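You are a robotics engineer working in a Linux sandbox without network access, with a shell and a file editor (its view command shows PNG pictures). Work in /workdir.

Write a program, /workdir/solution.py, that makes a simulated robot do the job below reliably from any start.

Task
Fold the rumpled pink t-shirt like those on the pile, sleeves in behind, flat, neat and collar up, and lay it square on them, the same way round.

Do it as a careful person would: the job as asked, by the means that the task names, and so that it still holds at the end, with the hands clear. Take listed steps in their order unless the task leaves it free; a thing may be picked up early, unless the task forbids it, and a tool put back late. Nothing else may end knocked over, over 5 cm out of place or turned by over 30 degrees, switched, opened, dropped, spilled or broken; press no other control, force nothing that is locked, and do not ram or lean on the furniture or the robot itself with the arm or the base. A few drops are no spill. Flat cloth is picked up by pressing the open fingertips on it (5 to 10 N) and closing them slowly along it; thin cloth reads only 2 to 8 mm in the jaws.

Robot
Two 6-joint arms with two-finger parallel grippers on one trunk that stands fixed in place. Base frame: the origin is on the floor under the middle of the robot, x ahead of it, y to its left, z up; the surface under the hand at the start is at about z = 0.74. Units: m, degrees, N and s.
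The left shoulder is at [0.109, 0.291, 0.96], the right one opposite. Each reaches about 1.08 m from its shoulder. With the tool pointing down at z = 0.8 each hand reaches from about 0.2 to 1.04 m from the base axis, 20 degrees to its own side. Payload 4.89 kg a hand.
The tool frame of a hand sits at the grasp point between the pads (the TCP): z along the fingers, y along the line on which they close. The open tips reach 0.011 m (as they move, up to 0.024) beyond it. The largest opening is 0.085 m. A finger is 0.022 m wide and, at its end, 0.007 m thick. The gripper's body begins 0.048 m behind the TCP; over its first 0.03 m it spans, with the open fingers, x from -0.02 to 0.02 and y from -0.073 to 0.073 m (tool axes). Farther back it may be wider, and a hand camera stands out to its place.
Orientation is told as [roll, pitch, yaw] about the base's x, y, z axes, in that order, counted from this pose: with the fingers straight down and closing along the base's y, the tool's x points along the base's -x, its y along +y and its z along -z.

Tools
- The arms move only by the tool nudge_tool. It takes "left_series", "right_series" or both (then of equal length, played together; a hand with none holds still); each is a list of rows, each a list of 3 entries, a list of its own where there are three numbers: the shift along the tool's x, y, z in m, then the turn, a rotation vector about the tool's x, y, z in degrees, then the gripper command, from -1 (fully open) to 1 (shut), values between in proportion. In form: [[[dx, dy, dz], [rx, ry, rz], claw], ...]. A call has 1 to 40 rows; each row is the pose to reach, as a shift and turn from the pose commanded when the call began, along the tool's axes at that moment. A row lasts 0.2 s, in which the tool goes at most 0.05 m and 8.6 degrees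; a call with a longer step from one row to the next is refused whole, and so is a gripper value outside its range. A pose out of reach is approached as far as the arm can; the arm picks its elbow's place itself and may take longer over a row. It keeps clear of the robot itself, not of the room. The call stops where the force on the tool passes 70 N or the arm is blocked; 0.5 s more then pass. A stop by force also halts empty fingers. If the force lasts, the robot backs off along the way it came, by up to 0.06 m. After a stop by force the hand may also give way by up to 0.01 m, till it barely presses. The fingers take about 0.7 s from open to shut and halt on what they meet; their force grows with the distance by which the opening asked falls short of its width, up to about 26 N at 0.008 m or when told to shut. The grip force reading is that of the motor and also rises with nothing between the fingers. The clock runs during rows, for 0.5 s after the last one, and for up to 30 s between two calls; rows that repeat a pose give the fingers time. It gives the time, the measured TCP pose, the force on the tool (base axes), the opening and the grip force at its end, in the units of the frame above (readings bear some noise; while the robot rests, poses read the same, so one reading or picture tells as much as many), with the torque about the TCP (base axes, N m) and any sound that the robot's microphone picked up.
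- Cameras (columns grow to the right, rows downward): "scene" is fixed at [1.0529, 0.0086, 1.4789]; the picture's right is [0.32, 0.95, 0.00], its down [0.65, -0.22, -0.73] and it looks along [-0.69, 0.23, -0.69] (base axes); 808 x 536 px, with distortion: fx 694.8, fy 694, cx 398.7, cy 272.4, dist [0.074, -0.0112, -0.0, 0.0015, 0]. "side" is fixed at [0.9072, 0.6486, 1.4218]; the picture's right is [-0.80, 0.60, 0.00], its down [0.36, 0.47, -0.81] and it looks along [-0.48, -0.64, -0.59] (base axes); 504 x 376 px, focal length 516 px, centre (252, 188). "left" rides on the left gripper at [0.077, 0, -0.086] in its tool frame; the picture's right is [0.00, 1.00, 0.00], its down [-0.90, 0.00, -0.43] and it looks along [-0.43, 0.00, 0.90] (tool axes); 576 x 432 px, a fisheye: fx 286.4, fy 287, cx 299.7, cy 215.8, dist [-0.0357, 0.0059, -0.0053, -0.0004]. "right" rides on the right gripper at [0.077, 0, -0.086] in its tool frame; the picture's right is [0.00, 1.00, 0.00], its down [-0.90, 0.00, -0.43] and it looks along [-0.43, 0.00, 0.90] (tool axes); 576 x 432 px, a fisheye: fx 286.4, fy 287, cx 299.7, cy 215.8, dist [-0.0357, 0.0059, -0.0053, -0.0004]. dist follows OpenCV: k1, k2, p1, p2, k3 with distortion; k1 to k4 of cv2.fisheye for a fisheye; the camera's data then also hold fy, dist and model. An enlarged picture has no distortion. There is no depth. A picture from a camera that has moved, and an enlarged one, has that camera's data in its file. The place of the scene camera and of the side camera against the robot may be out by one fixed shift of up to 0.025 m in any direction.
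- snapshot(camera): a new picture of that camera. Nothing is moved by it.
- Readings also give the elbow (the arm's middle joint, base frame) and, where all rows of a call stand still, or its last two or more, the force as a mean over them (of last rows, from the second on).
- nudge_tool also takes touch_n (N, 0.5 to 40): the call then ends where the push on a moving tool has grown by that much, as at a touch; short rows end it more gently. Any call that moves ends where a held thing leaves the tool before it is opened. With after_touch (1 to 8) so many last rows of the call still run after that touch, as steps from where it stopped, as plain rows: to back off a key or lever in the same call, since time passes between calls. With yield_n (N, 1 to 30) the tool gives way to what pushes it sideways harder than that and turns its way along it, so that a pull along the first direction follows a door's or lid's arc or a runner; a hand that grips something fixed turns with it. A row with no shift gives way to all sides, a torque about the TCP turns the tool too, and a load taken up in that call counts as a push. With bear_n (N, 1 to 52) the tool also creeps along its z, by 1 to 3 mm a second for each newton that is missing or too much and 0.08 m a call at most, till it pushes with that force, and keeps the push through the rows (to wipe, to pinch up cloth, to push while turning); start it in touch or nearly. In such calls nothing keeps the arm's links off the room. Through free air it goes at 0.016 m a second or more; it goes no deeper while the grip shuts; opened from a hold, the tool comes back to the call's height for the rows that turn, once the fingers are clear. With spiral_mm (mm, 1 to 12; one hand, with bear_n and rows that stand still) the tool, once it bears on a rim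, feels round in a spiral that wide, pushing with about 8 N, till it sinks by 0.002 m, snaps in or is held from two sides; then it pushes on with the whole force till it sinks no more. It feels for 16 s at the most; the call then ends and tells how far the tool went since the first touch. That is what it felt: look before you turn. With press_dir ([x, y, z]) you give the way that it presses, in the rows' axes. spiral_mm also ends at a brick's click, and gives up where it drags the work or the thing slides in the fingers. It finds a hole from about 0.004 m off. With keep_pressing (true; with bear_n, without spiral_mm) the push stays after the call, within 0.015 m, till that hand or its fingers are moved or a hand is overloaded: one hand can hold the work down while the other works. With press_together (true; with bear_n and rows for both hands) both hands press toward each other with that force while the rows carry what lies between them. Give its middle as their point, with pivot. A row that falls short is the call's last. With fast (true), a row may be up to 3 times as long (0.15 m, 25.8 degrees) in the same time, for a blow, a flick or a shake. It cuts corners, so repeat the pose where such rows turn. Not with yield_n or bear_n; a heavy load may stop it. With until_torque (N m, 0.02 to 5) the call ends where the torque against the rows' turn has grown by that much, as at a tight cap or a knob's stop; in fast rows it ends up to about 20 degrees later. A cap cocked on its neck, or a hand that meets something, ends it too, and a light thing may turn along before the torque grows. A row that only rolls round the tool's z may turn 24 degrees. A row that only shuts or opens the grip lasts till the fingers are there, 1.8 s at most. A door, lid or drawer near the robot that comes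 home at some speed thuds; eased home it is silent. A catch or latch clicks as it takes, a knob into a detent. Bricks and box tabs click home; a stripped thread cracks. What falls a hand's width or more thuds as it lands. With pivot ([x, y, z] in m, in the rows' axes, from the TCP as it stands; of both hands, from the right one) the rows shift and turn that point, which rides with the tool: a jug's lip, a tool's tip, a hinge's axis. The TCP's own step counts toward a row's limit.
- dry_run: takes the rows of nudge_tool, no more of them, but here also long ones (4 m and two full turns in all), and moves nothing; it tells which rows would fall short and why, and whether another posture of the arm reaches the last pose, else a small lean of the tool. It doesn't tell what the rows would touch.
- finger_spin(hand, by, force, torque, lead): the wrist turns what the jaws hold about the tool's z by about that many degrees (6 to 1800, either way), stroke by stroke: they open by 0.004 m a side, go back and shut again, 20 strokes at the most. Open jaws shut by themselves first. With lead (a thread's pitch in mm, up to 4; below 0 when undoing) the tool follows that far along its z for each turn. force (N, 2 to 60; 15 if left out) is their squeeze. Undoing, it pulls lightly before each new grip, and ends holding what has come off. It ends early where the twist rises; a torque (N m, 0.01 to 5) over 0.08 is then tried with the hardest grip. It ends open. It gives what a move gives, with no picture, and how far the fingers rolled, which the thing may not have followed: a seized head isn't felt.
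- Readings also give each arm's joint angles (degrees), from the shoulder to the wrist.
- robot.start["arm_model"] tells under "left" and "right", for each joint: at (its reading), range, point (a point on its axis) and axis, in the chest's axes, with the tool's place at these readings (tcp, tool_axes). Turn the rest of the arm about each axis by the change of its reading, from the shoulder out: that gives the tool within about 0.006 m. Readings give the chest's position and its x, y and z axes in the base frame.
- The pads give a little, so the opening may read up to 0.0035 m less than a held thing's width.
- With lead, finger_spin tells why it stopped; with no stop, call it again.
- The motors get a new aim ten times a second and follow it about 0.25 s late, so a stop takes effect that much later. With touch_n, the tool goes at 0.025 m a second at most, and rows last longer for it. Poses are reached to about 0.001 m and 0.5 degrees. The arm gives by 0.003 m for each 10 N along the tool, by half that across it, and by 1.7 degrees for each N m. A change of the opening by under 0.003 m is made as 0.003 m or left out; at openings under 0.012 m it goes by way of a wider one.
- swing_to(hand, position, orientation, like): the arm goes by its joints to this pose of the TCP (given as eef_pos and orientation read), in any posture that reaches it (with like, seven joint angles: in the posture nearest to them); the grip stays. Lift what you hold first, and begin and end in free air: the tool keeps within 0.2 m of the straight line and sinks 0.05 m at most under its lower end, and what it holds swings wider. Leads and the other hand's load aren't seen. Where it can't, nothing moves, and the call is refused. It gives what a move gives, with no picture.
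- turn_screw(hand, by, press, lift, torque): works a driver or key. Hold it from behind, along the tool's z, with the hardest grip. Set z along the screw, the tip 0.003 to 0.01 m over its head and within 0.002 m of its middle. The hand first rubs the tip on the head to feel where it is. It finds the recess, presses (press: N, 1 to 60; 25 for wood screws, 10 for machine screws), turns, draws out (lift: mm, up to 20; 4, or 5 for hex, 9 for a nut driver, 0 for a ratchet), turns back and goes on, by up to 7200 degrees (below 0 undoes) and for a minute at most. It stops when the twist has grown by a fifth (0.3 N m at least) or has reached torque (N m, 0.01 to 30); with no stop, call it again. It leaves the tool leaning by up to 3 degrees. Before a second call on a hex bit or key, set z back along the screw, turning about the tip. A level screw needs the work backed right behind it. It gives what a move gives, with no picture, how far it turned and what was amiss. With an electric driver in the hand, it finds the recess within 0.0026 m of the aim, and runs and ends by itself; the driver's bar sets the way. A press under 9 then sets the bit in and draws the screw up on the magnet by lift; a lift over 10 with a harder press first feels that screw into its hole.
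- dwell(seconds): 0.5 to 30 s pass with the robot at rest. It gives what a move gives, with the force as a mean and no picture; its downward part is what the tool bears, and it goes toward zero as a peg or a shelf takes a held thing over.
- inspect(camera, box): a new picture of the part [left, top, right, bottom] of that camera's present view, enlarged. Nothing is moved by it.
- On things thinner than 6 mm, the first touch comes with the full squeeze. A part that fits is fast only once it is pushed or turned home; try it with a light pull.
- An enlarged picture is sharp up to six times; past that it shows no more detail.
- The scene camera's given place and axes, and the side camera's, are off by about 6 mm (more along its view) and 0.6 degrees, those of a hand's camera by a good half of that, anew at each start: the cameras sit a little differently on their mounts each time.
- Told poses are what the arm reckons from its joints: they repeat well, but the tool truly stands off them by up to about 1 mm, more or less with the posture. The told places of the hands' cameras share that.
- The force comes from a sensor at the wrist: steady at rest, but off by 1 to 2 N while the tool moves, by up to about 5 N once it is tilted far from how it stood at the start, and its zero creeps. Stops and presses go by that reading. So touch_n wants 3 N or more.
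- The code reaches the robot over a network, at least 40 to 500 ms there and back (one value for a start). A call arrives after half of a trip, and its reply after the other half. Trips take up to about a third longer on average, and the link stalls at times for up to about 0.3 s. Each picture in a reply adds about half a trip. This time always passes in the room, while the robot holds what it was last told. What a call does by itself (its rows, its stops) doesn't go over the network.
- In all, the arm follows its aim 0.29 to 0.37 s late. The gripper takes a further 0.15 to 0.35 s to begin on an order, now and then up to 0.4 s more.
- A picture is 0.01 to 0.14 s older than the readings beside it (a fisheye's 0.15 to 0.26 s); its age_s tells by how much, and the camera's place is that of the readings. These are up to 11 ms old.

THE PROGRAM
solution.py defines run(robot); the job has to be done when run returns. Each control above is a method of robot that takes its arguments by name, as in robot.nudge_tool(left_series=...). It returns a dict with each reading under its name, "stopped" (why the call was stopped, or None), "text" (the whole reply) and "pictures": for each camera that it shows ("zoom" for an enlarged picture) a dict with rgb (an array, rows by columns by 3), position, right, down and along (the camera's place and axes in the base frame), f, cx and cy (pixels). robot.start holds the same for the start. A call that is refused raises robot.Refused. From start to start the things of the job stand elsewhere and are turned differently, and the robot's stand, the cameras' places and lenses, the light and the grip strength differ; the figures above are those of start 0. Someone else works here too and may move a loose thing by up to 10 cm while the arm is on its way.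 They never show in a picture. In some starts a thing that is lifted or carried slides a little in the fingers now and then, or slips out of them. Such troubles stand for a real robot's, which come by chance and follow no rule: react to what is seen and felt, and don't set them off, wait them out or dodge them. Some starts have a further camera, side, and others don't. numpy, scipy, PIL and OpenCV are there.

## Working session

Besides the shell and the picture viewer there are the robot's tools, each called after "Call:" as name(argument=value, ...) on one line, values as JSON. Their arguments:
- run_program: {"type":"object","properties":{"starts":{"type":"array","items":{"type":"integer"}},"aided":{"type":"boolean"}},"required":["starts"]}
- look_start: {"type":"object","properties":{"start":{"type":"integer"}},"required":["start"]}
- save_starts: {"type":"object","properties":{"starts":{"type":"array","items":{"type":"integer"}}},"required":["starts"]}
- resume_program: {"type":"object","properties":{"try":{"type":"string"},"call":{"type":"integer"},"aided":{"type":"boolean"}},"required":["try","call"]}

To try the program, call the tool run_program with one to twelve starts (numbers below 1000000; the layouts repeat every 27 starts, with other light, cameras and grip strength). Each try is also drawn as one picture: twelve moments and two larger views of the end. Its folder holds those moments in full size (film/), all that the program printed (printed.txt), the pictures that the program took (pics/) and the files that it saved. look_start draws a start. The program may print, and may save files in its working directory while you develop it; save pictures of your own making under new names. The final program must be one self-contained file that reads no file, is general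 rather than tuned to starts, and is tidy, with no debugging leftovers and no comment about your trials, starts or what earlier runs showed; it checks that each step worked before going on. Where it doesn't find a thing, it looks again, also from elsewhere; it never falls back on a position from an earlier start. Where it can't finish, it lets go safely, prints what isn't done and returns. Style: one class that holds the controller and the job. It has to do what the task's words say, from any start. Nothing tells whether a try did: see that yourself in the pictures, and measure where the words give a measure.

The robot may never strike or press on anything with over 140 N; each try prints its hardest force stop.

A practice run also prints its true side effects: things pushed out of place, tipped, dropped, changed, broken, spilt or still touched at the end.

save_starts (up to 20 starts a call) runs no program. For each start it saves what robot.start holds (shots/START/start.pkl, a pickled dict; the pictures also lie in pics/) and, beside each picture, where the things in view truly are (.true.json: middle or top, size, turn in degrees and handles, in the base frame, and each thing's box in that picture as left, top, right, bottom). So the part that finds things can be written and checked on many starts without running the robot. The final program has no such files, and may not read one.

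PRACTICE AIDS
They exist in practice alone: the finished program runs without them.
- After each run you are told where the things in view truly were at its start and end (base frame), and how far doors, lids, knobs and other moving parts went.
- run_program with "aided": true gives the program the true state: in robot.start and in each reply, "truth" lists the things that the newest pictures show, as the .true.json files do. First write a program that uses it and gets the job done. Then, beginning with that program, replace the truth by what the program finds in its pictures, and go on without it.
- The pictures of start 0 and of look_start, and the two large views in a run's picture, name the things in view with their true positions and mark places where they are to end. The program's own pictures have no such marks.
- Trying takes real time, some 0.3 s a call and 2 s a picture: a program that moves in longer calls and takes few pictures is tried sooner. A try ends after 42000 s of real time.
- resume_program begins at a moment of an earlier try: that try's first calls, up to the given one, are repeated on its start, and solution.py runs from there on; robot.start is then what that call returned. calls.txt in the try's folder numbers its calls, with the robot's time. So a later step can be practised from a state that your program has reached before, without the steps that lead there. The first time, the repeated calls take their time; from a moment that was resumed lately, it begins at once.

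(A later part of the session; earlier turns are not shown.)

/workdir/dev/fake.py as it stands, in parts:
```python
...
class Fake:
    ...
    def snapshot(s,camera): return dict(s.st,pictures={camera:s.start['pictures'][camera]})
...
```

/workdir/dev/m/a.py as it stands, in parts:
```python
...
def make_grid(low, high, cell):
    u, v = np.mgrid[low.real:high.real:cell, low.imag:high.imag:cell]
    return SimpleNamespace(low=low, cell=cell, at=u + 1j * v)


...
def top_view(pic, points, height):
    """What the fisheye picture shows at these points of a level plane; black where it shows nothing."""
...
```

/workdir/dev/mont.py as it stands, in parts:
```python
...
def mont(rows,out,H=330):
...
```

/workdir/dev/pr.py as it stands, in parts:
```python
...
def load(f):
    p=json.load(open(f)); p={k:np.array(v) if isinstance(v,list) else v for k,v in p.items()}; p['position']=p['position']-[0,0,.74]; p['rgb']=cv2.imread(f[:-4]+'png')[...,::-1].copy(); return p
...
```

Call:
run_program(starts=[275396,456324,68794,818207,353028,240397,638613,167958,437054,503452,114875,592251])

```text
start 275396: the program ran to its end; ended at 750 s after 297 calls; force stops 1, the hardest at 104 N; side effects: none; picture: runs/022_start275396/film.png
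truly, at the start (base frame, m): pink t-shirt middle [0.652, 0.118, 0.77], its own corners (two of the hem, then the upper outer ends) [[0.624, 0.142, 0.741], [0.654, 0.192, 0.742], [0.623, 0.164, 0.763], [0.684, 0.105, 0.741]], the middle of its top edge [0.706, 0.165, 0.743], 21% lying open; folded pink t-shirt middle [0.66, 0.525, 0.771], turned -91.0 degrees; folded pink t-shirt middle [0.659, 0.515, 0.75], turned -94.0 degrees; star pane middle [0.847, 0.547, 0.798], turned 90.0 degrees
truly, at the end (base frame, m): pink t-shirt middle [0.66, 0.518, 0.796], its own corners (two of the hem, then the upper outer ends) [[0.754, 0.52, 0.787], [0.745, 0.484, 0.784], [0.687, 0.512, 0.804], [0.673, 0.522, 0.795]], the middle of its top edge [0.767, 0.522, 0.783], 27% lying open; folded pink t-shirt middle [0.66, 0.525, 0.771], turned -92.0 degrees; folded pink t-shirt middle [0.659, 0.515, 0.75], turned -94.0 degrees; star pane middle [0.847, 0.547, 0.798], turned 90.0 degrees; house pane middle [0.847, 0.663, 0.798], turned 90.0 degrees; moon pane middle [0.933, 0.547, 0.798], turned 90.0 degrees; pane rack middle [0.89, 0.605, 0.751], turned 90.0 degrees; tree pane middle [0.933, 0.663, 0.798], turned 90.0 degrees
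Starting again, as the shirt overhangs the pile
Spreading again, as an arm did not get through: it fell short
The shirt lies folded on the pile.

start 456324: the program ran to its end; ended at 286 s after 133 calls; force stops 0; side effects: none; picture: runs/022_start456324/film.png
truly, at the start (base frame, m): pink t-shirt middle [0.651, 0.125, 0.77], its own corners (two of the hem, then the upper outer ends) [[0.624, 0.149, 0.741], [0.656, 0.199, 0.742], [0.624, 0.172, 0.763], [0.682, 0.112, 0.741]], the middle of its top edge [0.707, 0.17, 0.743], 21% lying open; folded pink t-shirt middle [0.596, 0.478, 0.771], turned -82.0 degrees; folded pink t-shirt middle [0.598, 0.475, 0.75], turned -85.0 degrees; star pane middle [0.797, 0.547, 0.798], turned 90.0 degrees
truly, at the end (base frame, m): pink t-shirt middle [0.59, 0.473, 0.795], its own corners (two of the hem, then the upper outer ends) [[0.687, 0.512, 0.786], [0.692, 0.459, 0.792], [0.609, 0.497, 0.806], [0.62, 0.494, 0.789]], the middle of its top edge [0.698, 0.483, 0.783], 26% lying open; folded pink t-shirt middle [0.596, 0.478, 0.771], turned -82.0 degrees; folded pink t-shirt middle [0.598, 0.475, 0.75], turned -85.0 degrees; star pane middle [0.797, 0.547, 0.798], turned 90.0 degrees; house pane middle [0.797, 0.663, 0.798], turned 90.0 degrees; moon pane middle [0.883, 0.547, 0.798], turned 90.0 degrees; pane rack middle [0.84, 0.605, 0.751], turned 90.0 degrees; tree pane middle [0.883, 0.663, 0.798], turned 90.0 degrees
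The shirt lies folded on the pile.

start 68794: the program ran to its end; ended at 252 s after 116 calls; force stops 0; side effects: none; picture: runs/022_start68794/film.png
truly, at the start (base frame, m): pink t-shirt middle [0.463, -0.017, 0.77], its own corners (two of the hem, then the upper outer ends) [[0.43, 0.0, 0.741], [0.448, 0.056, 0.742], [0.424, 0.022, 0.763], [0.496, -0.022, 0.741]], the middle of its top edge [0.505, 0.041, 0.743], 21% lying open; star pane middle [0.647, 0.397, 0.798], turned 90.0 degrees; moon pane middle [0.733, 0.397, 0.798], turned 90.0 degrees; house pane middle [0.647, 0.513, 0.798], turned 90.0 degrees; tree pane middle [0.733, 0.513, 0.798], turned 90.0 degrees; pane rack middle [0.69, 0.455, 0.751], turned 90.0 degrees; folded pink t-shirt middle [0.435, 0.382, 0.771], turned -91.0 degrees; folded pink t-shirt middle [0.433, 0.371, 0.75], turned -94.0 degrees
truly, at the end (base frame, m): pink t-shirt middle [0.425, 0.383, 0.794], its own corners (two of the hem, then the upper outer ends) [[0.521, 0.405, 0.787], [0.505, 0.351, 0.79], [0.481, 0.432, 0.804], [0.451, 0.335, 0.79]], the middle of its top edge [0.541, 0.397, 0.783], 26% lying open; folded pink t-shirt middle [0.435, 0.382, 0.771], turned -91.0 degrees; folded pink t-shirt middle [0.433, 0.372, 0.75], turned -94.0 degrees; star pane middle [0.647, 0.397, 0.798], turned 90.0 degrees; house pane middle [0.647, 0.513, 0.798], turned 90.0 degrees; moon pane middle [0.733, 0.397, 0.798], turned 90.0 degrees; pane rack middle [0.69, 0.455, 0.751], turned 90.0 degrees; tree pane middle [0.733, 0.513, 0.798], turned 90.0 degrees; leaflet middle [0.396, 0.72, 0.873], turned 90.0 degrees
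The shirt lies folded on the pile.

start 818207: the program ran to its end; ended at 236 s after 116 calls; force stops 0; side effects: none; picture: runs/022_start818207/film.png
truly, at the start (base frame, m): pink t-shirt middle [0.637, 0.177, 0.77], its own corners (two of the hem, then the upper outer ends) [[0.6, 0.178, 0.741], [0.592, 0.236, 0.742], [0.585, 0.195, 0.763], [0.669, 0.187, 0.741]], the middle of its top edge [0.65, 0.247, 0.743], 21% lying open; folded pink t-shirt middle [0.621, 0.46, 0.771], turned -86.0 degrees; folded pink t-shirt middle [0.623, 0.454, 0.75], turned -89.0 degrees; star pane middle [0.797, 0.497, 0.798], turned 90.0 degrees; moon pane middle [0.883, 0.497, 0.798], turned 90.0 degrees; house pane middle [0.797, 0.613, 0.798], turned 90.0 degrees
truly, at the end (base frame, m): pink t-shirt middle [0.612, 0.458, 0.794], its own corners (two of the hem, then the upper outer ends) [[0.7, 0.518, 0.794], [0.686, 0.429, 0.785], [0.678, 0.503, 0.811], [0.66, 0.425, 0.79]], the middle of its top edge [0.726, 0.463, 0.783], 27% lying open; folded pink t-shirt middle [0.621, 0.46, 0.771], turned -86.0 degrees; folded pink t-shirt middle [0.623, 0.454, 0.75], turned -89.0 degrees; star pane middle [0.797, 0.497, 0.798], turned 90.0 degrees; house pane middle [0.797, 0.613, 0.798], turned 90.0 degrees; moon pane middle [0.883, 0.497, 0.798], turned 90.0 degrees; pane rack middle [0.84, 0.555, 0.751], turned 90.0 degrees; tree pane middle [0.883, 0.613, 0.798], turned 90.0 degrees
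The shirt lies folded on the pile.

start 353028: the program ran to its end; ended at 256 s after 116 calls; force stops 0; side effects: none; picture: runs/022_start353028/film.png
truly, at the start (base frame, m): pink t-shirt middle [0.442, 0.066, 0.77], its own corners (two of the hem, then the upper outer ends) [[0.41, 0.084, 0.741], [0.43, 0.139, 0.742], [0.405, 0.106, 0.763], [0.475, 0.059, 0.741]], the middle of its top edge [0.487, 0.121, 0.743], 21% lying open; moon pane middle [0.733, 0.397, 0.798], turned 90.0 degrees; star pane middle [0.647, 0.397, 0.798], turned 90.0 degrees; tree pane middle [0.733, 0.513, 0.798], turned 90.0 degrees; house pane middle [0.647, 0.513, 0.798], turned 90.0 degrees; pane rack middle [0.69, 0.455, 0.751], turned 90.0 degrees; folded pink t-shirt middle [0.459, 0.304, 0.771], turned -105.0 degrees; folded pink t-shirt middle [0.455, 0.295, 0.75], turned -107.0 degrees; lantern base middle [0.7, 0.7, 0.753], turned 90.0 degrees
truly, at the end (base frame, m): pink t-shirt middle [0.433, 0.314, 0.796], its own corners (two of the hem, then the upper outer ends) [[0.523, 0.346, 0.798], [0.473, 0.273, 0.795], [0.471, 0.28, 0.797], [0.438, 0.26, 0.794]], the middle of its top edge [0.561, 0.334, 0.783], 26% lying open; folded pink t-shirt middle [0.459, 0.304, 0.771], turned -105.0 degrees; folded pink t-shirt middle [0.455, 0.295, 0.75], turned -107.0 degrees; star pane middle [0.647, 0.397, 0.798], turned 90.0 degrees; moon pane middle [0.733, 0.397, 0.798], turned 90.0 degrees; house pane middle [0.647, 0.513, 0.798], turned 90.0 degrees; pane rack middle [0.69, 0.455, 0.751], turned 90.0 degrees; tree pane middle [0.733, 0.513, 0.798], turned 90.0 degrees
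The shirt lies folded on the pile.

start 240397: the program ran to its end; ended at 273 s after 115 calls; force stops 0; side effects: none; picture: runs/022_start240397/film.png
truly, at the start (base frame, m): pink t-shirt middle [0.638, 0.015, 0.77], its own corners (two of the hem, then the upper outer ends) [[0.632, 0.051, 0.741], [0.687, 0.071, 0.742], [0.645, 0.07, 0.763], [0.655, -0.014, 0.741]], the middle of its top edge [0.71, 0.017, 0.743], 21% lying open; folded pink t-shirt middle [0.817, 0.256, 0.771], turned -130.0 degrees; folded pink t-shirt middle [0.815, 0.25, 0.75], turned -132.0 degrees
truly, at the end (base frame, m): pink t-shirt middle [0.82, 0.264, 0.794], its own corners (two of the hem, then the upper outer ends) [[0.903, 0.207, 0.79], [0.858, 0.172, 0.791], [0.889, 0.275, 0.804], [0.868, 0.278, 0.796]], the middle of its top edge [0.917, 0.192, 0.781], 28% lying open; folded pink t-shirt middle [0.817, 0.256, 0.771], turned -130.0 degrees; folded pink t-shirt middle [0.815, 0.25, 0.75], turned -132.0 degrees; star pane middle [1.021, 0.177, 0.798], turned 45.0 degrees; moon pane middle [1.082, 0.116, 0.798], turned 45.0 degrees; house pane middle [1.103, 0.259, 0.798], turned 45.0 degrees; pane rack middle [1.092, 0.187, 0.751], turned 45.0 degrees; tree pane middle [1.164, 0.198, 0.798], turned 45.0 degrees
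The shirt lies folded on the pile.

start 638613: the program ran to its end; ended at 500 s after 240 calls; force stops 0; side effects: none; picture: runs/022_start638613/film.png
truly, at the start (base frame, m): pink t-shirt middle [0.446, -0.036, 0.77], its own corners (two of the hem, then the upper outer ends) [[0.414, -0.018, 0.741], [0.434, 0.037, 0.742], [0.408, 0.004, 0.763], [0.479, -0.042, 0.741]], the middle of its top edge [0.49, 0.02, 0.743], 21% lying open; star pane middle [0.647, 0.397, 0.798], turned 90.0 degrees; moon pane middle [0.733, 0.397, 0.798], turned 90.0 degrees; house pane middle [0.647, 0.513, 0.798], turned 90.0 degrees; tree pane middle [0.733, 0.513, 0.798], turned 90.0 degrees; pane rack middle [0.69, 0.455, 0.751], turned 90.0 degrees; folded pink t-shirt middle [0.477, 0.326, 0.771], turned -85.0 degrees; folded pink t-shirt middle [0.479, 0.32, 0.75], turned -87.0 degrees; lantern base middle [0.7, 0.7, 0.753], turned 90.0 degrees
truly, at the end (base frame, m): pink t-shirt middle [0.468, 0.329, 0.795], its own corners (two of the hem, then the upper outer ends) [[0.545, 0.371, 0.788], [0.53, 0.278, 0.793], [0.502, 0.38, 0.804], [0.496, 0.314, 0.788]], the middle of its top edge [0.592, 0.342, 0.783], 29% lying open; folded pink t-shirt middle [0.477, 0.326, 0.771], turned -85.0 degrees; folded pink t-shirt middle [0.479, 0.32, 0.75], turned -87.0 degrees; star pane middle [0.647, 0.397, 0.798], turned 90.0 degrees; moon pane middle [0.733, 0.397, 0.798], turned 90.0 degrees; house pane middle [0.647, 0.513, 0.798], turned 90.0 degrees; pane rack middle [0.69, 0.455, 0.751], turned 90.0 degrees; tree pane middle [0.733, 0.513, 0.798], turned 90.0 degrees
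Starting again, as the shirt overhangs the pile
The shirt lies folded on the pile.

start 167958: the program ran to its end; ended at 316 s after 149 calls; force stops 0; side effects: none; picture: runs/022_start167958/film.png
truly, at the start (base frame, m): pink t-shirt middle [0.466, -0.105, 0.77], its own corners (two of the hem, then the upper outer ends) [[0.433, -0.089, 0.741], [0.449, -0.033, 0.742], [0.427, -0.067, 0.763], [0.5, -0.108, 0.741]], the middle of its top edge [0.507, -0.045, 0.743], 21% lying open; star pane middle [0.597, 0.247, 0.798], turned 90.0 degrees; moon pane middle [0.683, 0.247, 0.798], turned 90.0 degrees; folded pink t-shirt middle [0.425, 0.221, 0.771], turned -84.0 degrees; folded pink t-shirt middle [0.427, 0.216, 0.75], turned -87.0 degrees; house pane middle [0.597, 0.363, 0.798], turned 90.0 degrees; pane rack middle [0.64, 0.305, 0.751], turned 90.0 degrees; tree pane middle [0.683, 0.363, 0.798], turned 90.0 degrees
truly, at the end (base frame, m): pink t-shirt middle [0.404, 0.221, 0.796], its own corners (two of the hem, then the upper outer ends) [[0.5, 0.271, 0.786], [0.478, 0.186, 0.787], [0.47, 0.188, 0.791], [0.424, 0.209, 0.794]], the middle of its top edge [0.522, 0.239, 0.783], 26% lying open; folded pink t-shirt middle [0.425, 0.221, 0.771], turned -84.0 degrees; folded pink t-shirt middle [0.427, 0.216, 0.75], turned -87.0 degrees; star pane middle [0.597, 0.247, 0.798], turned 90.0 degrees; house pane middle [0.597, 0.363, 0.798], turned 90.0 degrees; moon pane middle [0.683, 0.247, 0.798], turned 90.0 degrees; pane rack middle [0.64, 0.305, 0.751], turned 90.0 degrees; tree pane middle [0.683, 0.363, 0.798], turned 90.0 degrees
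The shirt lies folded on the pile.

start 437054: the program ran to its end; ended at 242 s after 116 calls; force stops 0; side effects: none; picture: runs/022_start437054/film.png
truly, at the start (base frame, m): pink t-shirt middle [0.425, -0.061, 0.77], its own corners (two of the hem, then the upper outer ends) [[0.392, -0.044, 0.741], [0.41, 0.012, 0.742], [0.386, -0.023, 0.763], [0.459, -0.066, 0.741]], the middle of its top edge [0.467, -0.003, 0.743], 21% lying open; star pane middle [0.597, 0.347, 0.798], turned 90.0 degrees; moon pane middle [0.683, 0.347, 0.798], turned 90.0 degrees; house pane middle [0.597, 0.463, 0.798], turned 90.0 degrees; pane rack middle [0.64, 0.405, 0.751], turned 90.0 degrees; tree pane middle [0.683, 0.463, 0.798], turned 90.0 degrees; folded pink t-shirt middle [0.381, 0.322, 0.771], turned -89.0 degrees; folded pink t-shirt middle [0.38, 0.314, 0.75], turned -92.0 degrees
truly, at the end (base frame, m): pink t-shirt middle [0.366, 0.323, 0.794], its own corners (two of the hem, then the upper outer ends) [[0.455, 0.369, 0.783], [0.448, 0.292, 0.787], [0.399, 0.359, 0.798], [0.388, 0.278, 0.791]], the middle of its top edge [0.485, 0.326, 0.783], 28% lying open; folded pink t-shirt middle [0.381, 0.322, 0.771], turned -89.0 degrees; folded pink t-shirt middle [0.38, 0.314, 0.75], turned -92.0 degrees; star pane middle [0.597, 0.347, 0.798], turned 90.0 degrees; house pane middle [0.597, 0.463, 0.798], turned 90.0 degrees; moon pane middle [0.683, 0.347, 0.798], turned 90.0 degrees; pane rack middle [0.64, 0.405, 0.751], turned 90.0 degrees; tree pane middle [0.683, 0.463, 0.798], turned 90.0 degrees
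The shirt lies folded on the pile.

start 503452: the program ran to its end; ended at 272 s after 116 calls; force stops 0; side effects: none; picture: runs/022_start503452/film.png
truly, at the start (base frame, m): pink t-shirt middle [0.751, 0.152, 0.77], its own corners (two of the hem, then the upper outer ends) [[0.715, 0.159, 0.741], [0.716, 0.218, 0.742], [0.702, 0.178, 0.763], [0.784, 0.157, 0.741]], the middle of its top edge [0.775, 0.22, 0.743], 21% lying open; folded pink t-shirt middle [0.728, 0.432, 0.771], turned -89.0 degrees; folded pink t-shirt middle [0.727, 0.424, 0.75], turned -92.0 degrees; star pane middle [0.897, 0.547, 0.798], turned 90.0 degrees
truly, at the end (base frame, m): pink t-shirt middle [0.726, 0.427, 0.795], its own corners (two of the hem, then the upper outer ends) [[0.819, 0.464, 0.795], [0.797, 0.388, 0.789], [0.771, 0.466, 0.797], [0.748, 0.383, 0.791]], the middle of its top edge [0.842, 0.431, 0.784], 27% lying open; folded pink t-shirt middle [0.728, 0.432, 0.771], turned -89.0 degrees; folded pink t-shirt middle [0.727, 0.424, 0.75], turned -92.0 degrees; star pane middle [0.897, 0.547, 0.798], turned 90.0 degrees; moon pane middle [0.983, 0.547, 0.798], turned 90.0 degrees; house pane middle [0.897, 0.663, 0.798], turned 90.0 degrees; pane rack middle [0.94, 0.605, 0.751], turned 90.0 degrees; tree pane middle [0.983, 0.663, 0.798], turned 90.0 degrees
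The shirt lies folded on the pile.

start 114875: the program ran to its end; ended at 251 s after 115 calls; force stops 0; side effects: none; picture: runs/022_start114875/film.png
truly, at the start (base frame, m): pink t-shirt middle [0.634, -0.103, 0.77], its own corners (two of the hem, then the upper outer ends) [[0.597, -0.106, 0.741], [0.582, -0.05, 0.742], [0.58, -0.091, 0.763], [0.665, -0.089, 0.741]], the middle of its top edge [0.639, -0.031, 0.743], 21% lying open; folded pink t-shirt middle [0.657, 0.19, 0.771], turned -96.0 degrees; folded pink t-shirt middle [0.655, 0.177, 0.75], turned -99.0 degrees
truly, at the end (base frame, m): pink t-shirt middle [0.648, 0.19, 0.795], its own corners (two of the hem, then the upper outer ends) [[0.749, 0.228, 0.793], [0.724, 0.16, 0.792], [0.688, 0.177, 0.797], [0.653, 0.149, 0.791]], the middle of its top edge [0.771, 0.183, 0.785], 27% lying open; folded pink t-shirt middle [0.657, 0.19, 0.771], turned -96.0 degrees; folded pink t-shirt middle [0.655, 0.177, 0.75], turned -99.0 degrees; star pane middle [0.847, 0.297, 0.798], turned 90.0 degrees; moon pane middle [0.933, 0.297, 0.798], turned 90.0 degrees; house pane middle [0.847, 0.413, 0.798], turned 90.0 degrees; pane rack middle [0.89, 0.355, 0.751], turned 90.0 degrees
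The shirt lies folded on the pile.

start 592251: the program ran to its end; ended at 239 s after 116 calls; force stops 0; side effects: none; picture: runs/022_start592251/film.png
truly, at the start (base frame, m): pink t-shirt middle [0.663, -0.023, 0.77], its own corners (two of the hem, then the upper outer ends) [[0.628, -0.01, 0.741], [0.64, 0.047, 0.742], [0.62, 0.011, 0.763], [0.697, -0.024, 0.741]], the middle of its top edge [0.698, 0.039, 0.743], 21% lying open; folded pink t-shirt middle [0.624, 0.359, 0.771], turned -81.0 degrees; star pane middle [0.797, 0.397, 0.798], turned 90.0 degrees; folded pink t-shirt middle [0.626, 0.356, 0.75], turned -83.0 degrees; house pane middle [0.797, 0.513, 0.798], turned 90.0 degrees; moon pane middle [0.883, 0.397, 0.798], turned 90.0 degrees; pane rack middle [0.84, 0.455, 0.751], turned 90.0 degrees; tree pane middle [0.883, 0.513, 0.798], turned 90.0 degrees
truly, at the end (base frame, m): pink t-shirt middle [0.621, 0.356, 0.795], its own corners (two of the hem, then the upper outer ends) [[0.702, 0.409, 0.792], [0.71, 0.295, 0.785], [0.651, 0.397, 0.803], [0.642, 0.328, 0.787]], the middle of its top edge [0.743, 0.37, 0.781], 29% lying open; folded pink t-shirt middle [0.624, 0.359, 0.771], turned -81.0 degrees; folded pink t-shirt middle [0.626, 0.356, 0.75], turned -83.0 degrees; star pane middle [0.797, 0.397, 0.798], turned 90.0 degrees; house pane middle [0.797, 0.513, 0.798], turned 90.0 degrees; moon pane middle [0.883, 0.397, 0.798], turned 90.0 degrees; pane rack middle [0.84, 0.455, 0.751], turned 90.0 degrees; tree pane middle [0.883, 0.513, 0.798], turned 90.0 degrees
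The shirt lies folded on the pile.
```

```bash
cd /workdir && python3 dev/fin3.py runs/022_* && cp pics/a.png pics/fin022.png; grep -n -i "stop\|force" runs/022_start275396/calls.txt | head; awk '{print $2-p, $0; p=$2}' runs/022_start275396/calls.txt | sort -nr | head -8
```

```text
114875 beyond far/left/near/right [12, 4, -4, -4] print shift (10+1j)
167958 beyond far/left/near/right [0, 2, 15, -3] print shift (4+8j)
240397 beyond far/left/near/right [12, 5, -1, -5] print shift (11+9j)
275396 beyond far/left/near/right [18, -2, -2, 8] print shift (24+7j)
275396 beyond far/left/near/right [6, -6, -4, 10] print shift (14+5j)
353028 beyond far/left/near/right [7, 12, 17, -3] print shift (5-1j)
437054 beyond far/left/near/right [4, 0, 8, 8] print shift (11-2j)
456324 beyond far/left/near/right [0, -11, 1, 13] print shift (6-6j)
503452 beyond far/left/near/right [10, -6, 0, 6] print shift (11+1j)
592251 beyond far/left/near/right [11, -2, 0, 12] print shift (18-4j)
638613 beyond far/left/near/right [22, 4, -3, 3] print shift (22+4j)
638613 beyond far/left/near/right [15, 1, 5, 2] print shift (20+8j)
68794 beyond far/left/near/right [6, 0, 3, -2] print shift (6+6j)
818207 beyond far/left/near/right [2, -4, 9, 9] print shift (7-11j)
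9.6 131 326.1 s nudge_tool
9.3 294 744.9 s nudge_tool
5.9 145 358.1 s nudge_tool
5.8 21 48.8 s nudge_tool
5.8 17 35.8 s nudge_tool
5.3 235 601.9 s nudge_tool
5.3 141 346.0 s nudge_tool
5.2 72 186.8 s nudge_tool
```

View /workdir/pics/fin022.png

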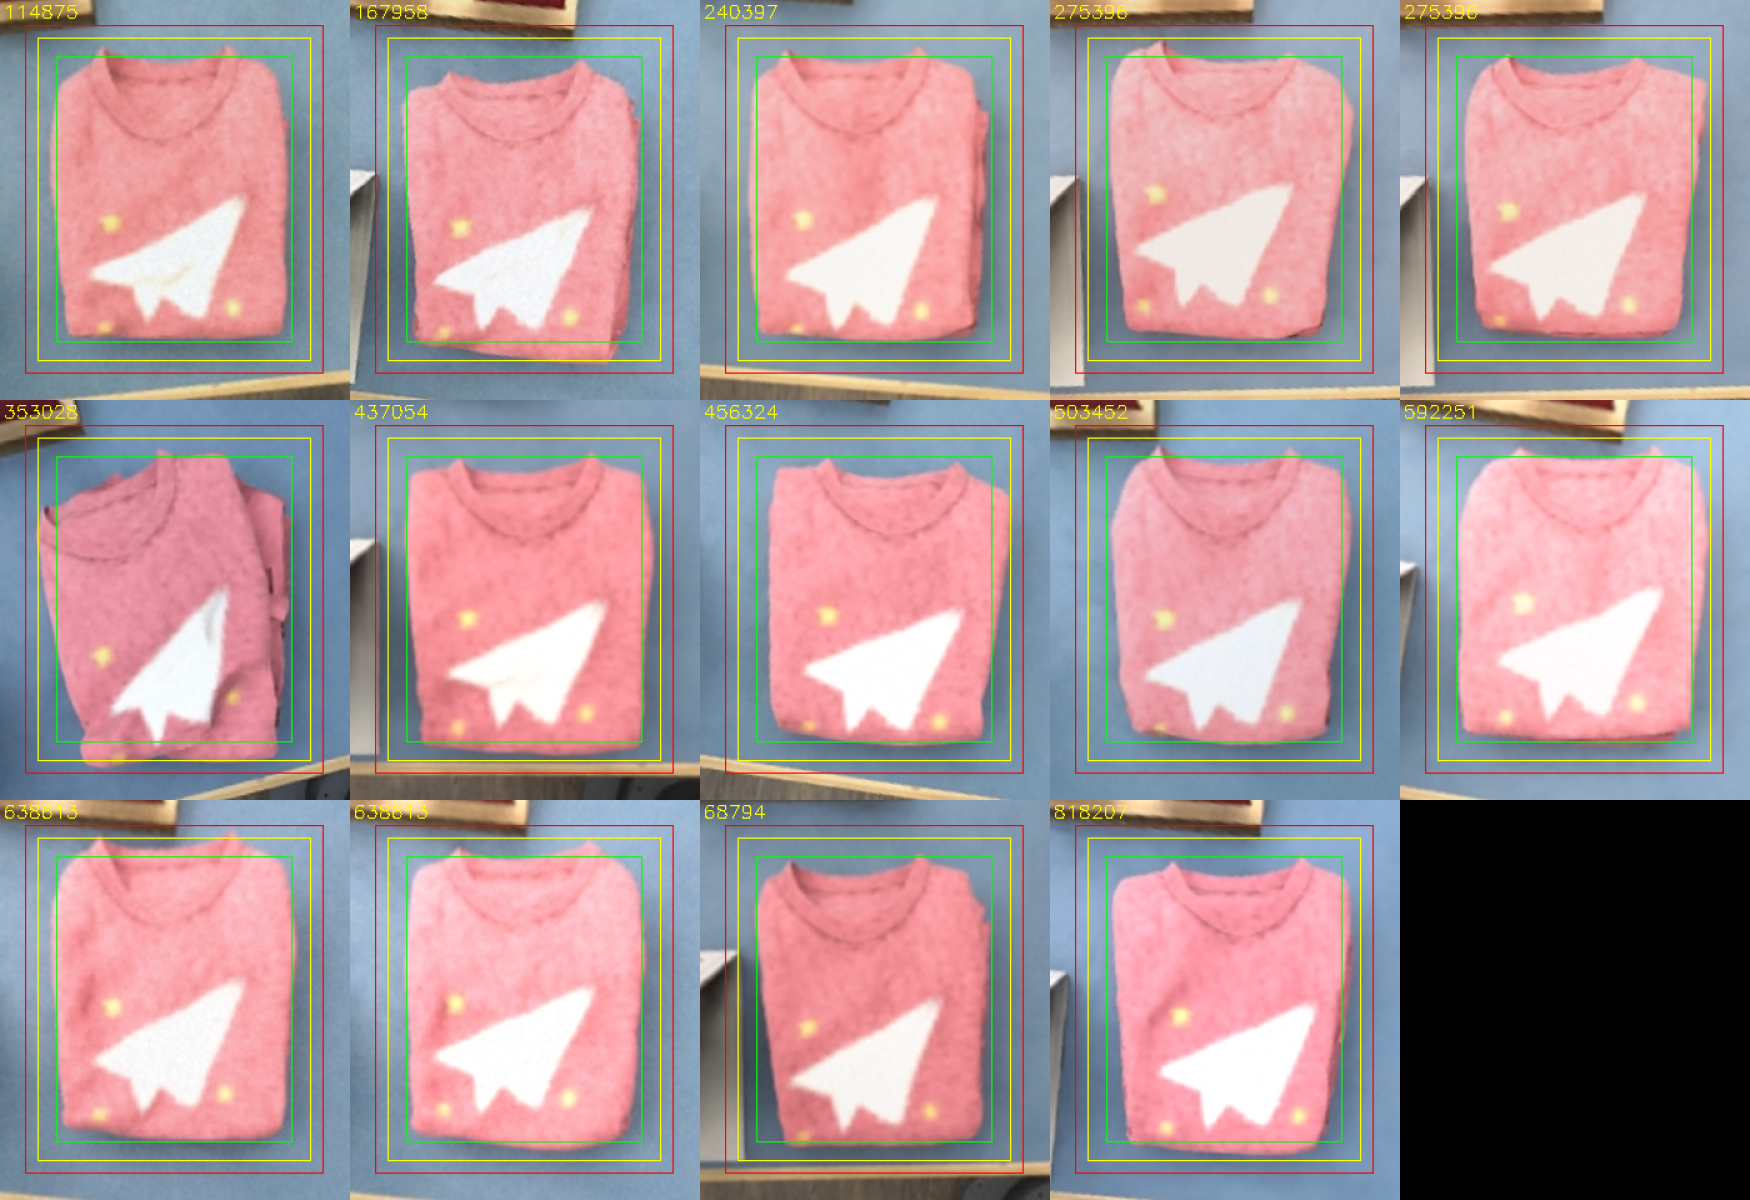

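View /workdir/runs/022_start353028/film.png

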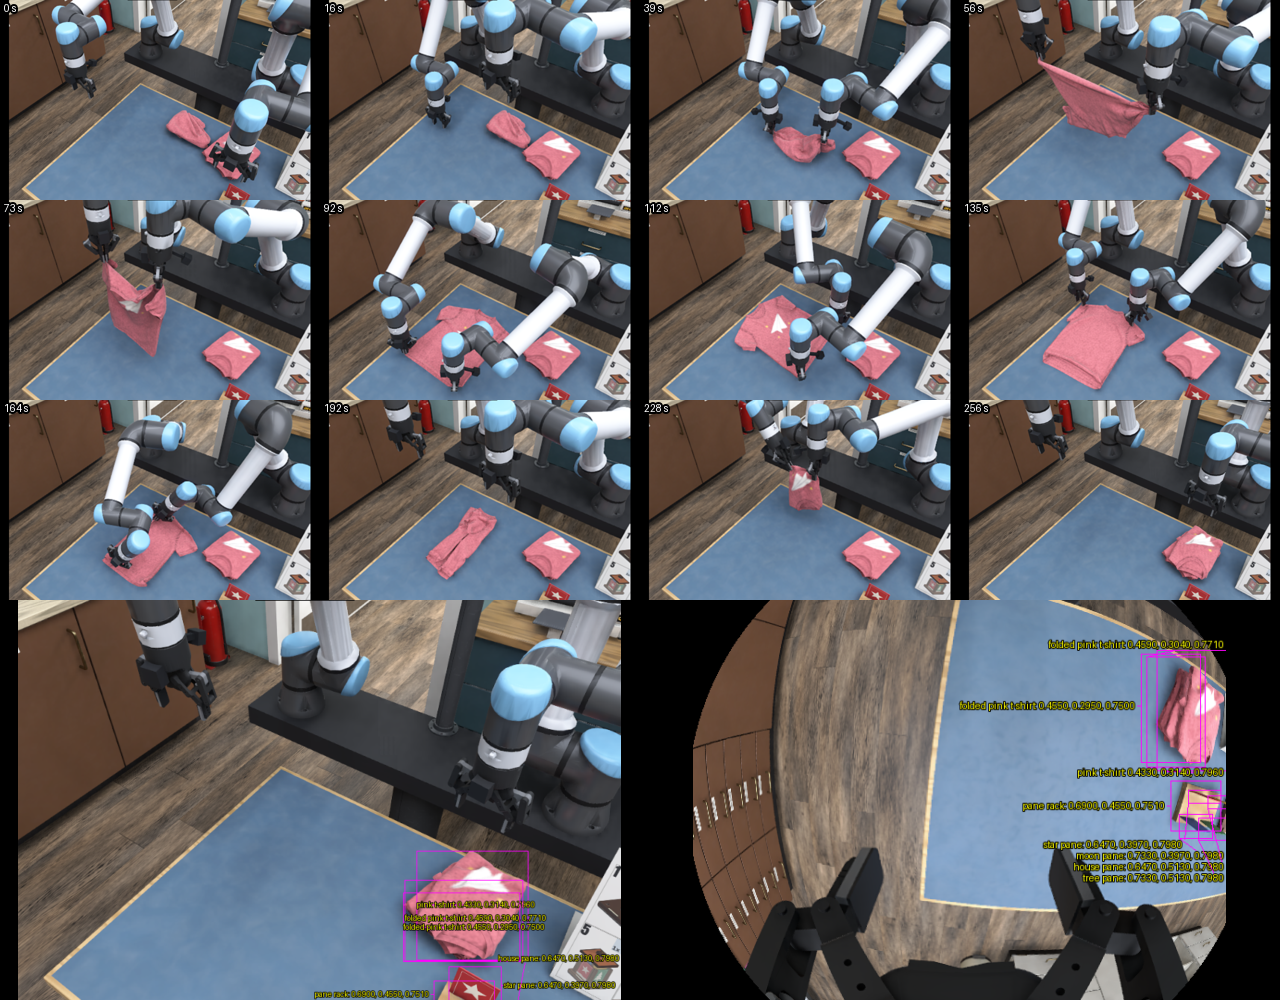

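```bash
cd /workdir && ls runs/022_start353028/pics | grep png | tr '\n' ' '; sed -n '88,116p' runs/022_start353028/calls.txt | tr '\n' ';'; cat > dev/seq2.py <<'E'
import sys,glob,numpy as np,cv2; sys.path.insert(0,'/workdir/dev'); from mont import mont; from stages import m; from pr import load
r=sys.argv[1]; c=complex(sys.argv[2]); ims=[]
g=m.make_grid(c-.28-.2j,c+.3+.5j,.001)
for n in sys.argv[3:]:
    im=m.top_view(load(glob.glob(r+'/pics/%03d_*.json'%int(n))[0]),g.at,.01)[::-1,::-1,::-1].copy(); cv2.putText(im,n,(2,24),0,.9,(0,255,255),2); ims.append(im)
mont([ims[i:i+3] for i in range(0,len(ims),3)],'/workdir/pics/a.png',470)
E
N=$(ls runs/022_start353028/pics | grep 'left.png' | tail -7 | cut -c1-3 | tr '\n' ' '); echo $N; python3 dev/seq2.py runs/022_start353028 0.55-0.05j $N
```

```text
000_left.png 000_right.png 000_scene.png 000_side.png 002_left.png 003_right.png 016_left.png 017_right.png 023_right.png 029_left.png 040_left.png 041_right.png 052_left.png 054_right.png 065_left.png 066_right.png 077_left.png 078_right.png 089_left.png 090_right.png 097_right.png 102_left.png 103_right.png 110_left.png 114_left.png 115_right.png 123_left.png 125_left.png 131_left.png 132_right.png 142_right.png 148_left.png 88 191.4 s snapshot;89 191.7 s snapshot;90 194.2 s nudge_tool;91 196.9 s nudge_tool;92 200.9 s nudge_tool;93 202.8 s nudge_tool;94 204.8 s nudge_tool;95 205.1 s snapshot;96 207.7 s nudge_tool;97 207.9 s snapshot;98 210.4 s nudge_tool;99 213.6 s nudge_tool;100 215.1 s nudge_tool;101 217.3 s nudge_tool;102 217.5 s snapshot;103 217.9 s snapshot;104 220.6 s nudge_tool;105 224.2 s nudge_tool;106 227.9 s nudge_tool;107 232.2 s nudge_tool;108 236.0 s nudge_tool;109 238.2 s nudge_tool;110 240.6 s nudge_tool;111 240.9 s snapshot;112 242.9 s nudge_tool;113 252.5 s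 nudge_tool;114 254.5 s nudge_tool;115 256.0 s nudge_tool;116 256.2 s snapshot;102 110 114 123 125 131 148
```

View /workdir/pics/a.png

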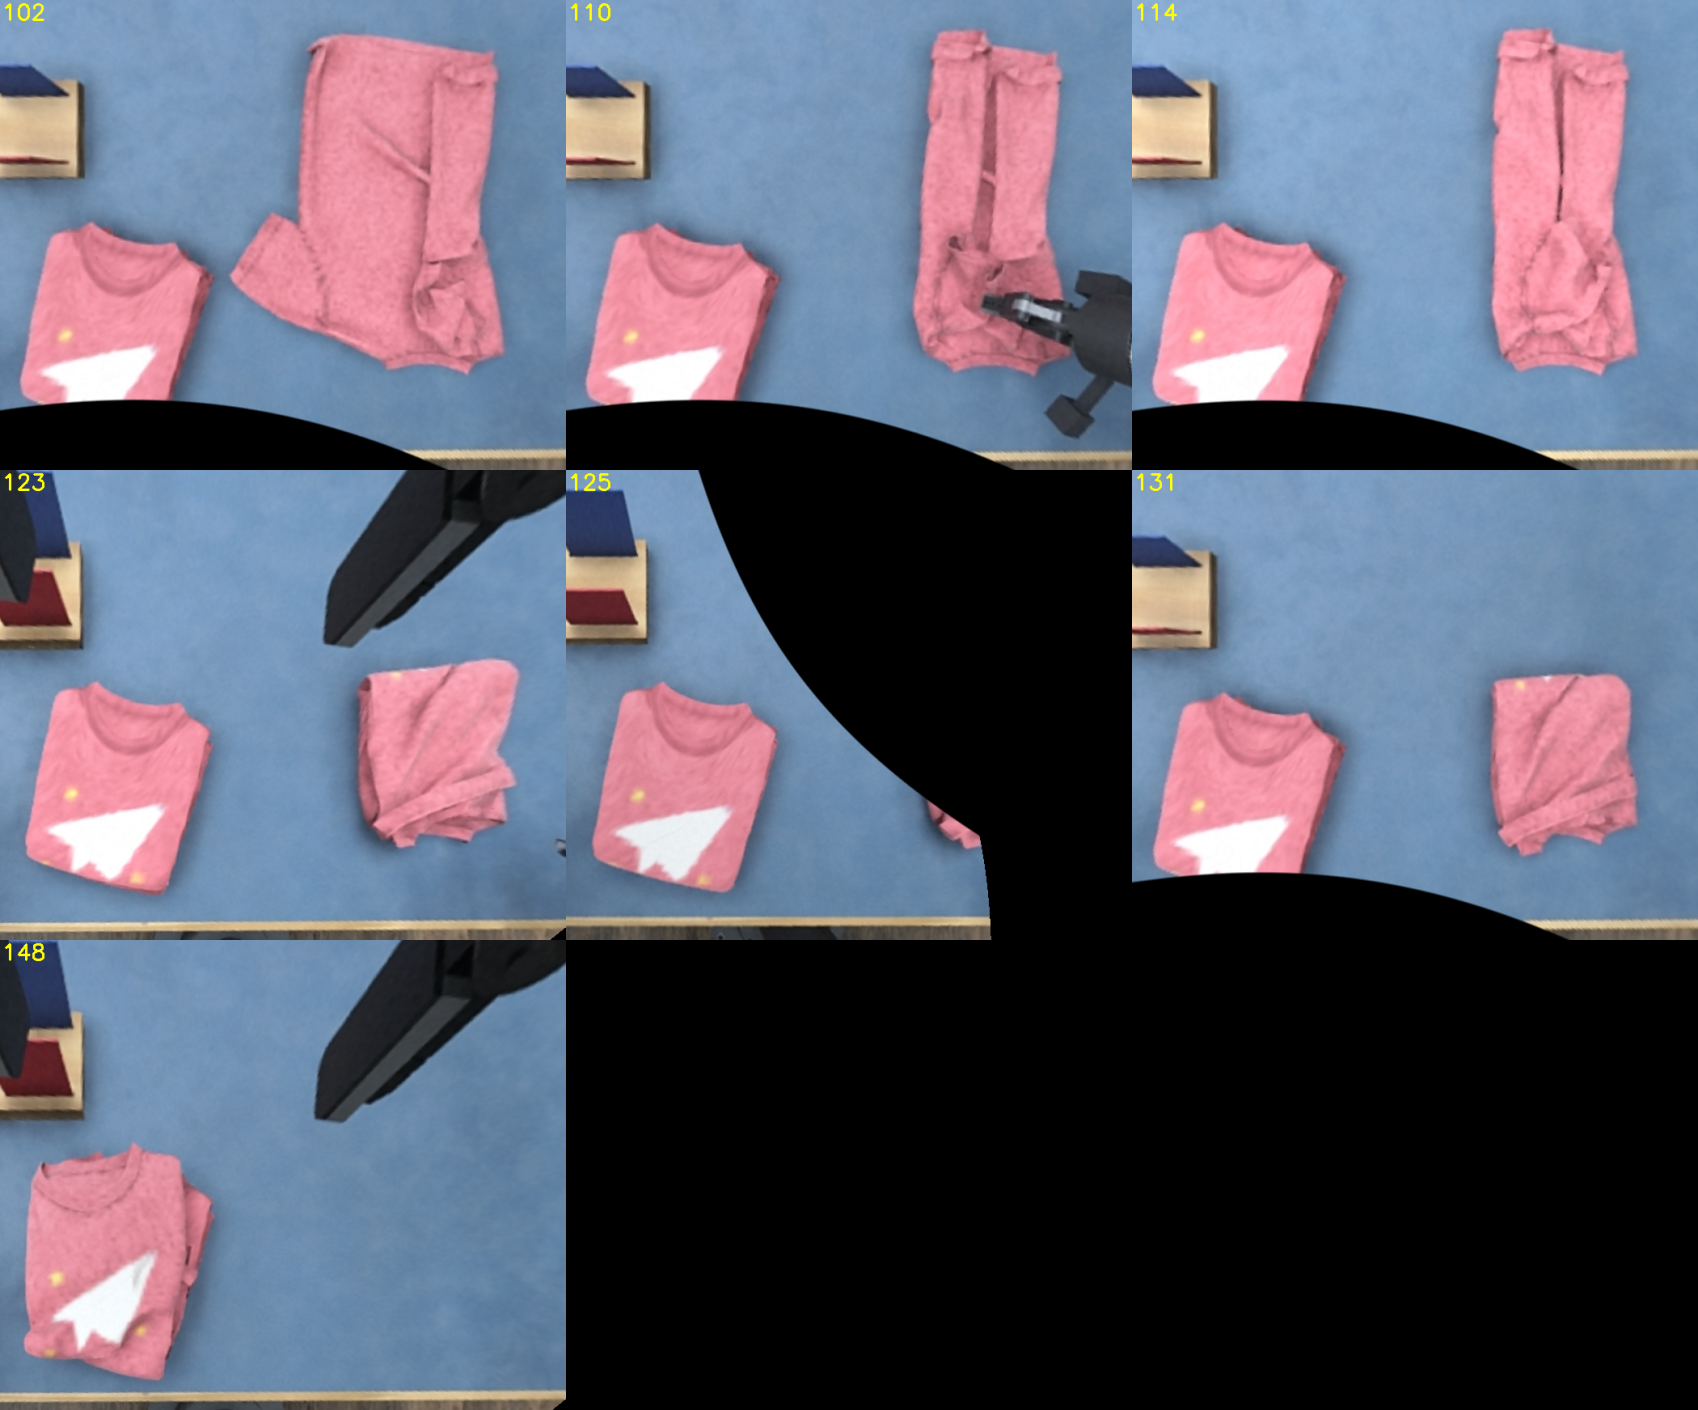

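View /workdir/runs/022_start353028/film/10_228s.png

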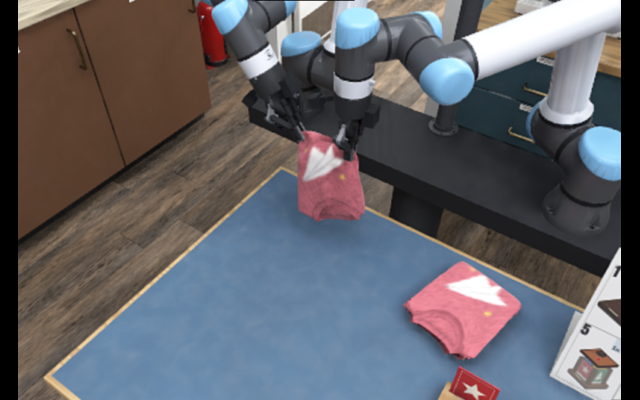

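```bash
cd /workdir && cmp solution.py dev/final_022.py && cat > dev/peek.py <<'E'
def run(robot):
    s = robot.start
    print(s["text"])
    for c in ("scene", "side", "left", "right"):
        try:
            r = robot.snapshot(camera=c)
        except Exception as e:
            print(c, e)
E
cp dev/peek.py solution.py; awk 'NR>=130 && NR<=240 {printf "%s %.1f %s; ", $1, $2-p, substr($4,1,1)} {p=$2}' runs/022_start275396/calls.txt; echo; ls runs/022_start275396/pics | grep png | tr '\n' ' '; ls runs/022_start275396/film
```

```text
130 2.4 n; 131 9.6 n; 132 2.3 n; 133 1.6 n; 134 0.4 s; 135 1.5 n; 136 2.0 n; 137 0.4 s; 138 0.6 s; 139 2.8 n; 140 3.0 n; 141 5.3 n; 142 0.5 s; 143 2.9 n; 144 2.8 n; 145 5.9 n; 146 0.4 s; 147 3.6 n; 148 3.3 n; 149 3.6 n; 150 3.8 n; 151 4.1 n; 152 2.8 n; 153 3.0 n; 154 0.4 s; 155 0.6 s; 156 4.4 n; 157 2.8 n; 158 3.1 n; 159 2.9 n; 160 5.2 n; 161 2.7 n; 162 3.4 n; 163 0.4 s; 164 0.5 s; 165 4.1 n; 166 2.7 n; 167 3.9 n; 168 1.4 n; 169 4.5 n; 170 2.0 n; 171 1.8 n; 172 2.3 n; 173 1.4 n; 174 2.2 n; 175 0.3 s; 176 0.6 s; 177 4.1 n; 178 2.8 n; 179 3.4 n; 180 2.0 n; 181 4.5 n; 182 2.8 n; 183 3.8 n; 184 0.4 s; 185 0.6 s; 186 3.8 n; 187 2.8 n; 188 2.9 n; 189 3.1 n; 190 4.4 n; 191 2.9 n; 192 3.4 n; 193 0.3 s; 194 0.6 s; 195 4.3 n; 196 3.4 n; 197 3.0 n; 198 3.8 n; 199 4.3 n; 200 2.0 n; 201 2.5 n; 202 0.4 s; 203 0.5 s; 204 3.4 n; 205 2.7 n; 206 4.2 n; 207 2.9 n; 208 4.4 n; 209 2.8 n; 210 2.7 n; 211 0.4 s; 212 0.5 s; 213 3.4 n; 214 2.8 n; 215 3.8 n; 216 2.9 n; 217 4.4 n; 218 3.6 n; 219 3.2 n; 220 0.3 s; 221 0.7 s; 222 4.3 n; 223 2.8 n; 224 3.8 n; 225 3.0 n; 226 4.3 n; 227 2.8 n; 228 3.4 n; 229 0.4 s; 230 0.7 s; 231 3.3 n; 232 2.8 n; 233 3.8 n; 234 3.0 n; 235 5.3 n; 236 2.8 n; 237 2.8 n; 238 0.4 s; 239 0.6 s; 240 4.4 n; 
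000_left.png 000_right.png 000_scene.png 000_side.png 002_left.png 003_right.png 016_left.png 018_right.png 024_right.png 030_left.png 041_left.png 042_right.png 053_left.png 054_right.png 066_left.png 067_right.png 078_left.png 079_right.png 090_left.png 091_right.png 101_left.png 102_right.png 112_left.png 113_right.png 120_right.png 124_left.png 126_right.png 133_left.png 137_left.png 138_right.png 145_left.png 147_left.png 153_left.png 154_right.png 163_right.png 169_left.png 173_left.png 174_right.png 178_right.png 183_left.png 192_left.png 193_right.png 202_left.png 203_right.png 215_left.png 216_right.png 225_left.png 226_right.png 235_left.png 236_right.png 245_left.png 246_right.png 255_left.png 256_right.png 265_left.png 266_right.png 275_left.png 276_right.png 285_left.png 286_right.png 294_left.png 295_right.png 302_right.png 306_left.png 307_right.png 313_left.png 318_left.png 319_right.png 325_left.png 327_left.png 333_left.png 334_right.png 342_right.png 348_left.png 00_0s.png
01_36s.png
02_63s.png
03_103s.png
04_133s.png
05_189s.png
06_240s.png
07_334s.png
08_416s.png
09_572s.png
10_672s.png
11_750s.png
```

Call:
resume_program(try="022_start353028", call=108)

```text
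start 353028: the program ran to its end; ended at 237 s after 4 calls; force stops 0; side effects: printed tee is still touched; picture: runs/023_start353028/film.png
truly, at the start (base frame, m): pink t-shirt middle [0.442, 0.066, 0.77], its own corners (two of the hem, then the upper outer ends) [[0.41, 0.084, 0.741], [0.43, 0.139, 0.742], [0.405, 0.106, 0.763], [0.475, 0.059, 0.741]], the middle of its top edge [0.487, 0.121, 0.743], 21% lying open; moon pane middle [0.733, 0.397, 0.798], turned 90.0 degrees; star pane middle [0.647, 0.397, 0.798], turned 90.0 degrees; tree pane middle [0.733, 0.513, 0.798], turned 90.0 degrees; house pane middle [0.647, 0.513, 0.798], turned 90.0 degrees; pane rack middle [0.69, 0.455, 0.751], turned 90.0 degrees; folded pink t-shirt middle [0.459, 0.304, 0.771], turned -105.0 degrees; folded pink t-shirt middle [0.455, 0.295, 0.75], turned -107.0 degrees; lantern base middle [0.7, 0.7, 0.753], turned 90.0 degrees
truly, at the end (base frame, m): pink t-shirt middle [0.435, 0.315, 0.801], its own corners (two of the hem, then the upper outer ends) [[0.522, 0.347, 0.799], [0.472, 0.274, 0.796], [0.469, 0.281, 0.798], [0.436, 0.262, 0.794]], the middle of its top edge [0.56, 0.334, 0.783], 24% lying open; folded pink t-shirt middle [0.459, 0.304, 0.771], turned -105.0 degrees; folded pink t-shirt middle [0.455, 0.295, 0.75], turned -107.0 degrees; star pane middle [0.647, 0.397, 0.798], turned 90.0 degrees; house pane middle [0.647, 0.513, 0.798], turned 90.0 degrees; pane rack middle [0.69, 0.455, 0.751], turned 90.0 degrees; moon pane middle [0.733, 0.397, 0.798], turned 90.0 degrees; leaflet middle [0.396, 0.72, 0.873], turned 90.0 degrees; tree pane middle [0.733, 0.513, 0.798], turned 90.0 degrees
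clock: 236.0
left_eef_pos: [0.3933, 0.3741, 0.8377]
left_orientation: [14.3, -7.5, 71.1]
left_force: [0.7, -0.2, 0.3]
left_torque: [0.0, -0.02, 0.04]
left_grip_width: 0.0072
left_grasp_force: 32.3
left_joint angles: [-6.0, 1.8, 0.0, 137.5, 129.3, 102.7, 67.1]
left_elbow: [0.074, 0.4139, 1.3851]
right_eef_pos: [0.3478, 0.2574, 0.8385]
right_orientation: [-20.3, -28.8, 84.4]
right_force: [-0.3, 0.2, -1.1]
right_torque: [0.04, -0.04, 0.0]
right_grip_width: 0.006
right_grasp_force: 37.8
right_joint angles: [58.7, 39.2, 0.0, 102.7, 176.0, 96.7, -22.4]
right_elbow: [0.193, -0.187, 1.2891]
left joints allow a turn about the tool's z of: [240.0, -100.0]
right joints allow a turn about the tool's z of: [190.0, -150.0]
chest position: [0.0, 0.0002, 0.9598]
chest axes: [[1.0, 0.0, 0.0], [0.0, 1.0, 0.0], [0.0, 0.0, 1.0]]
```

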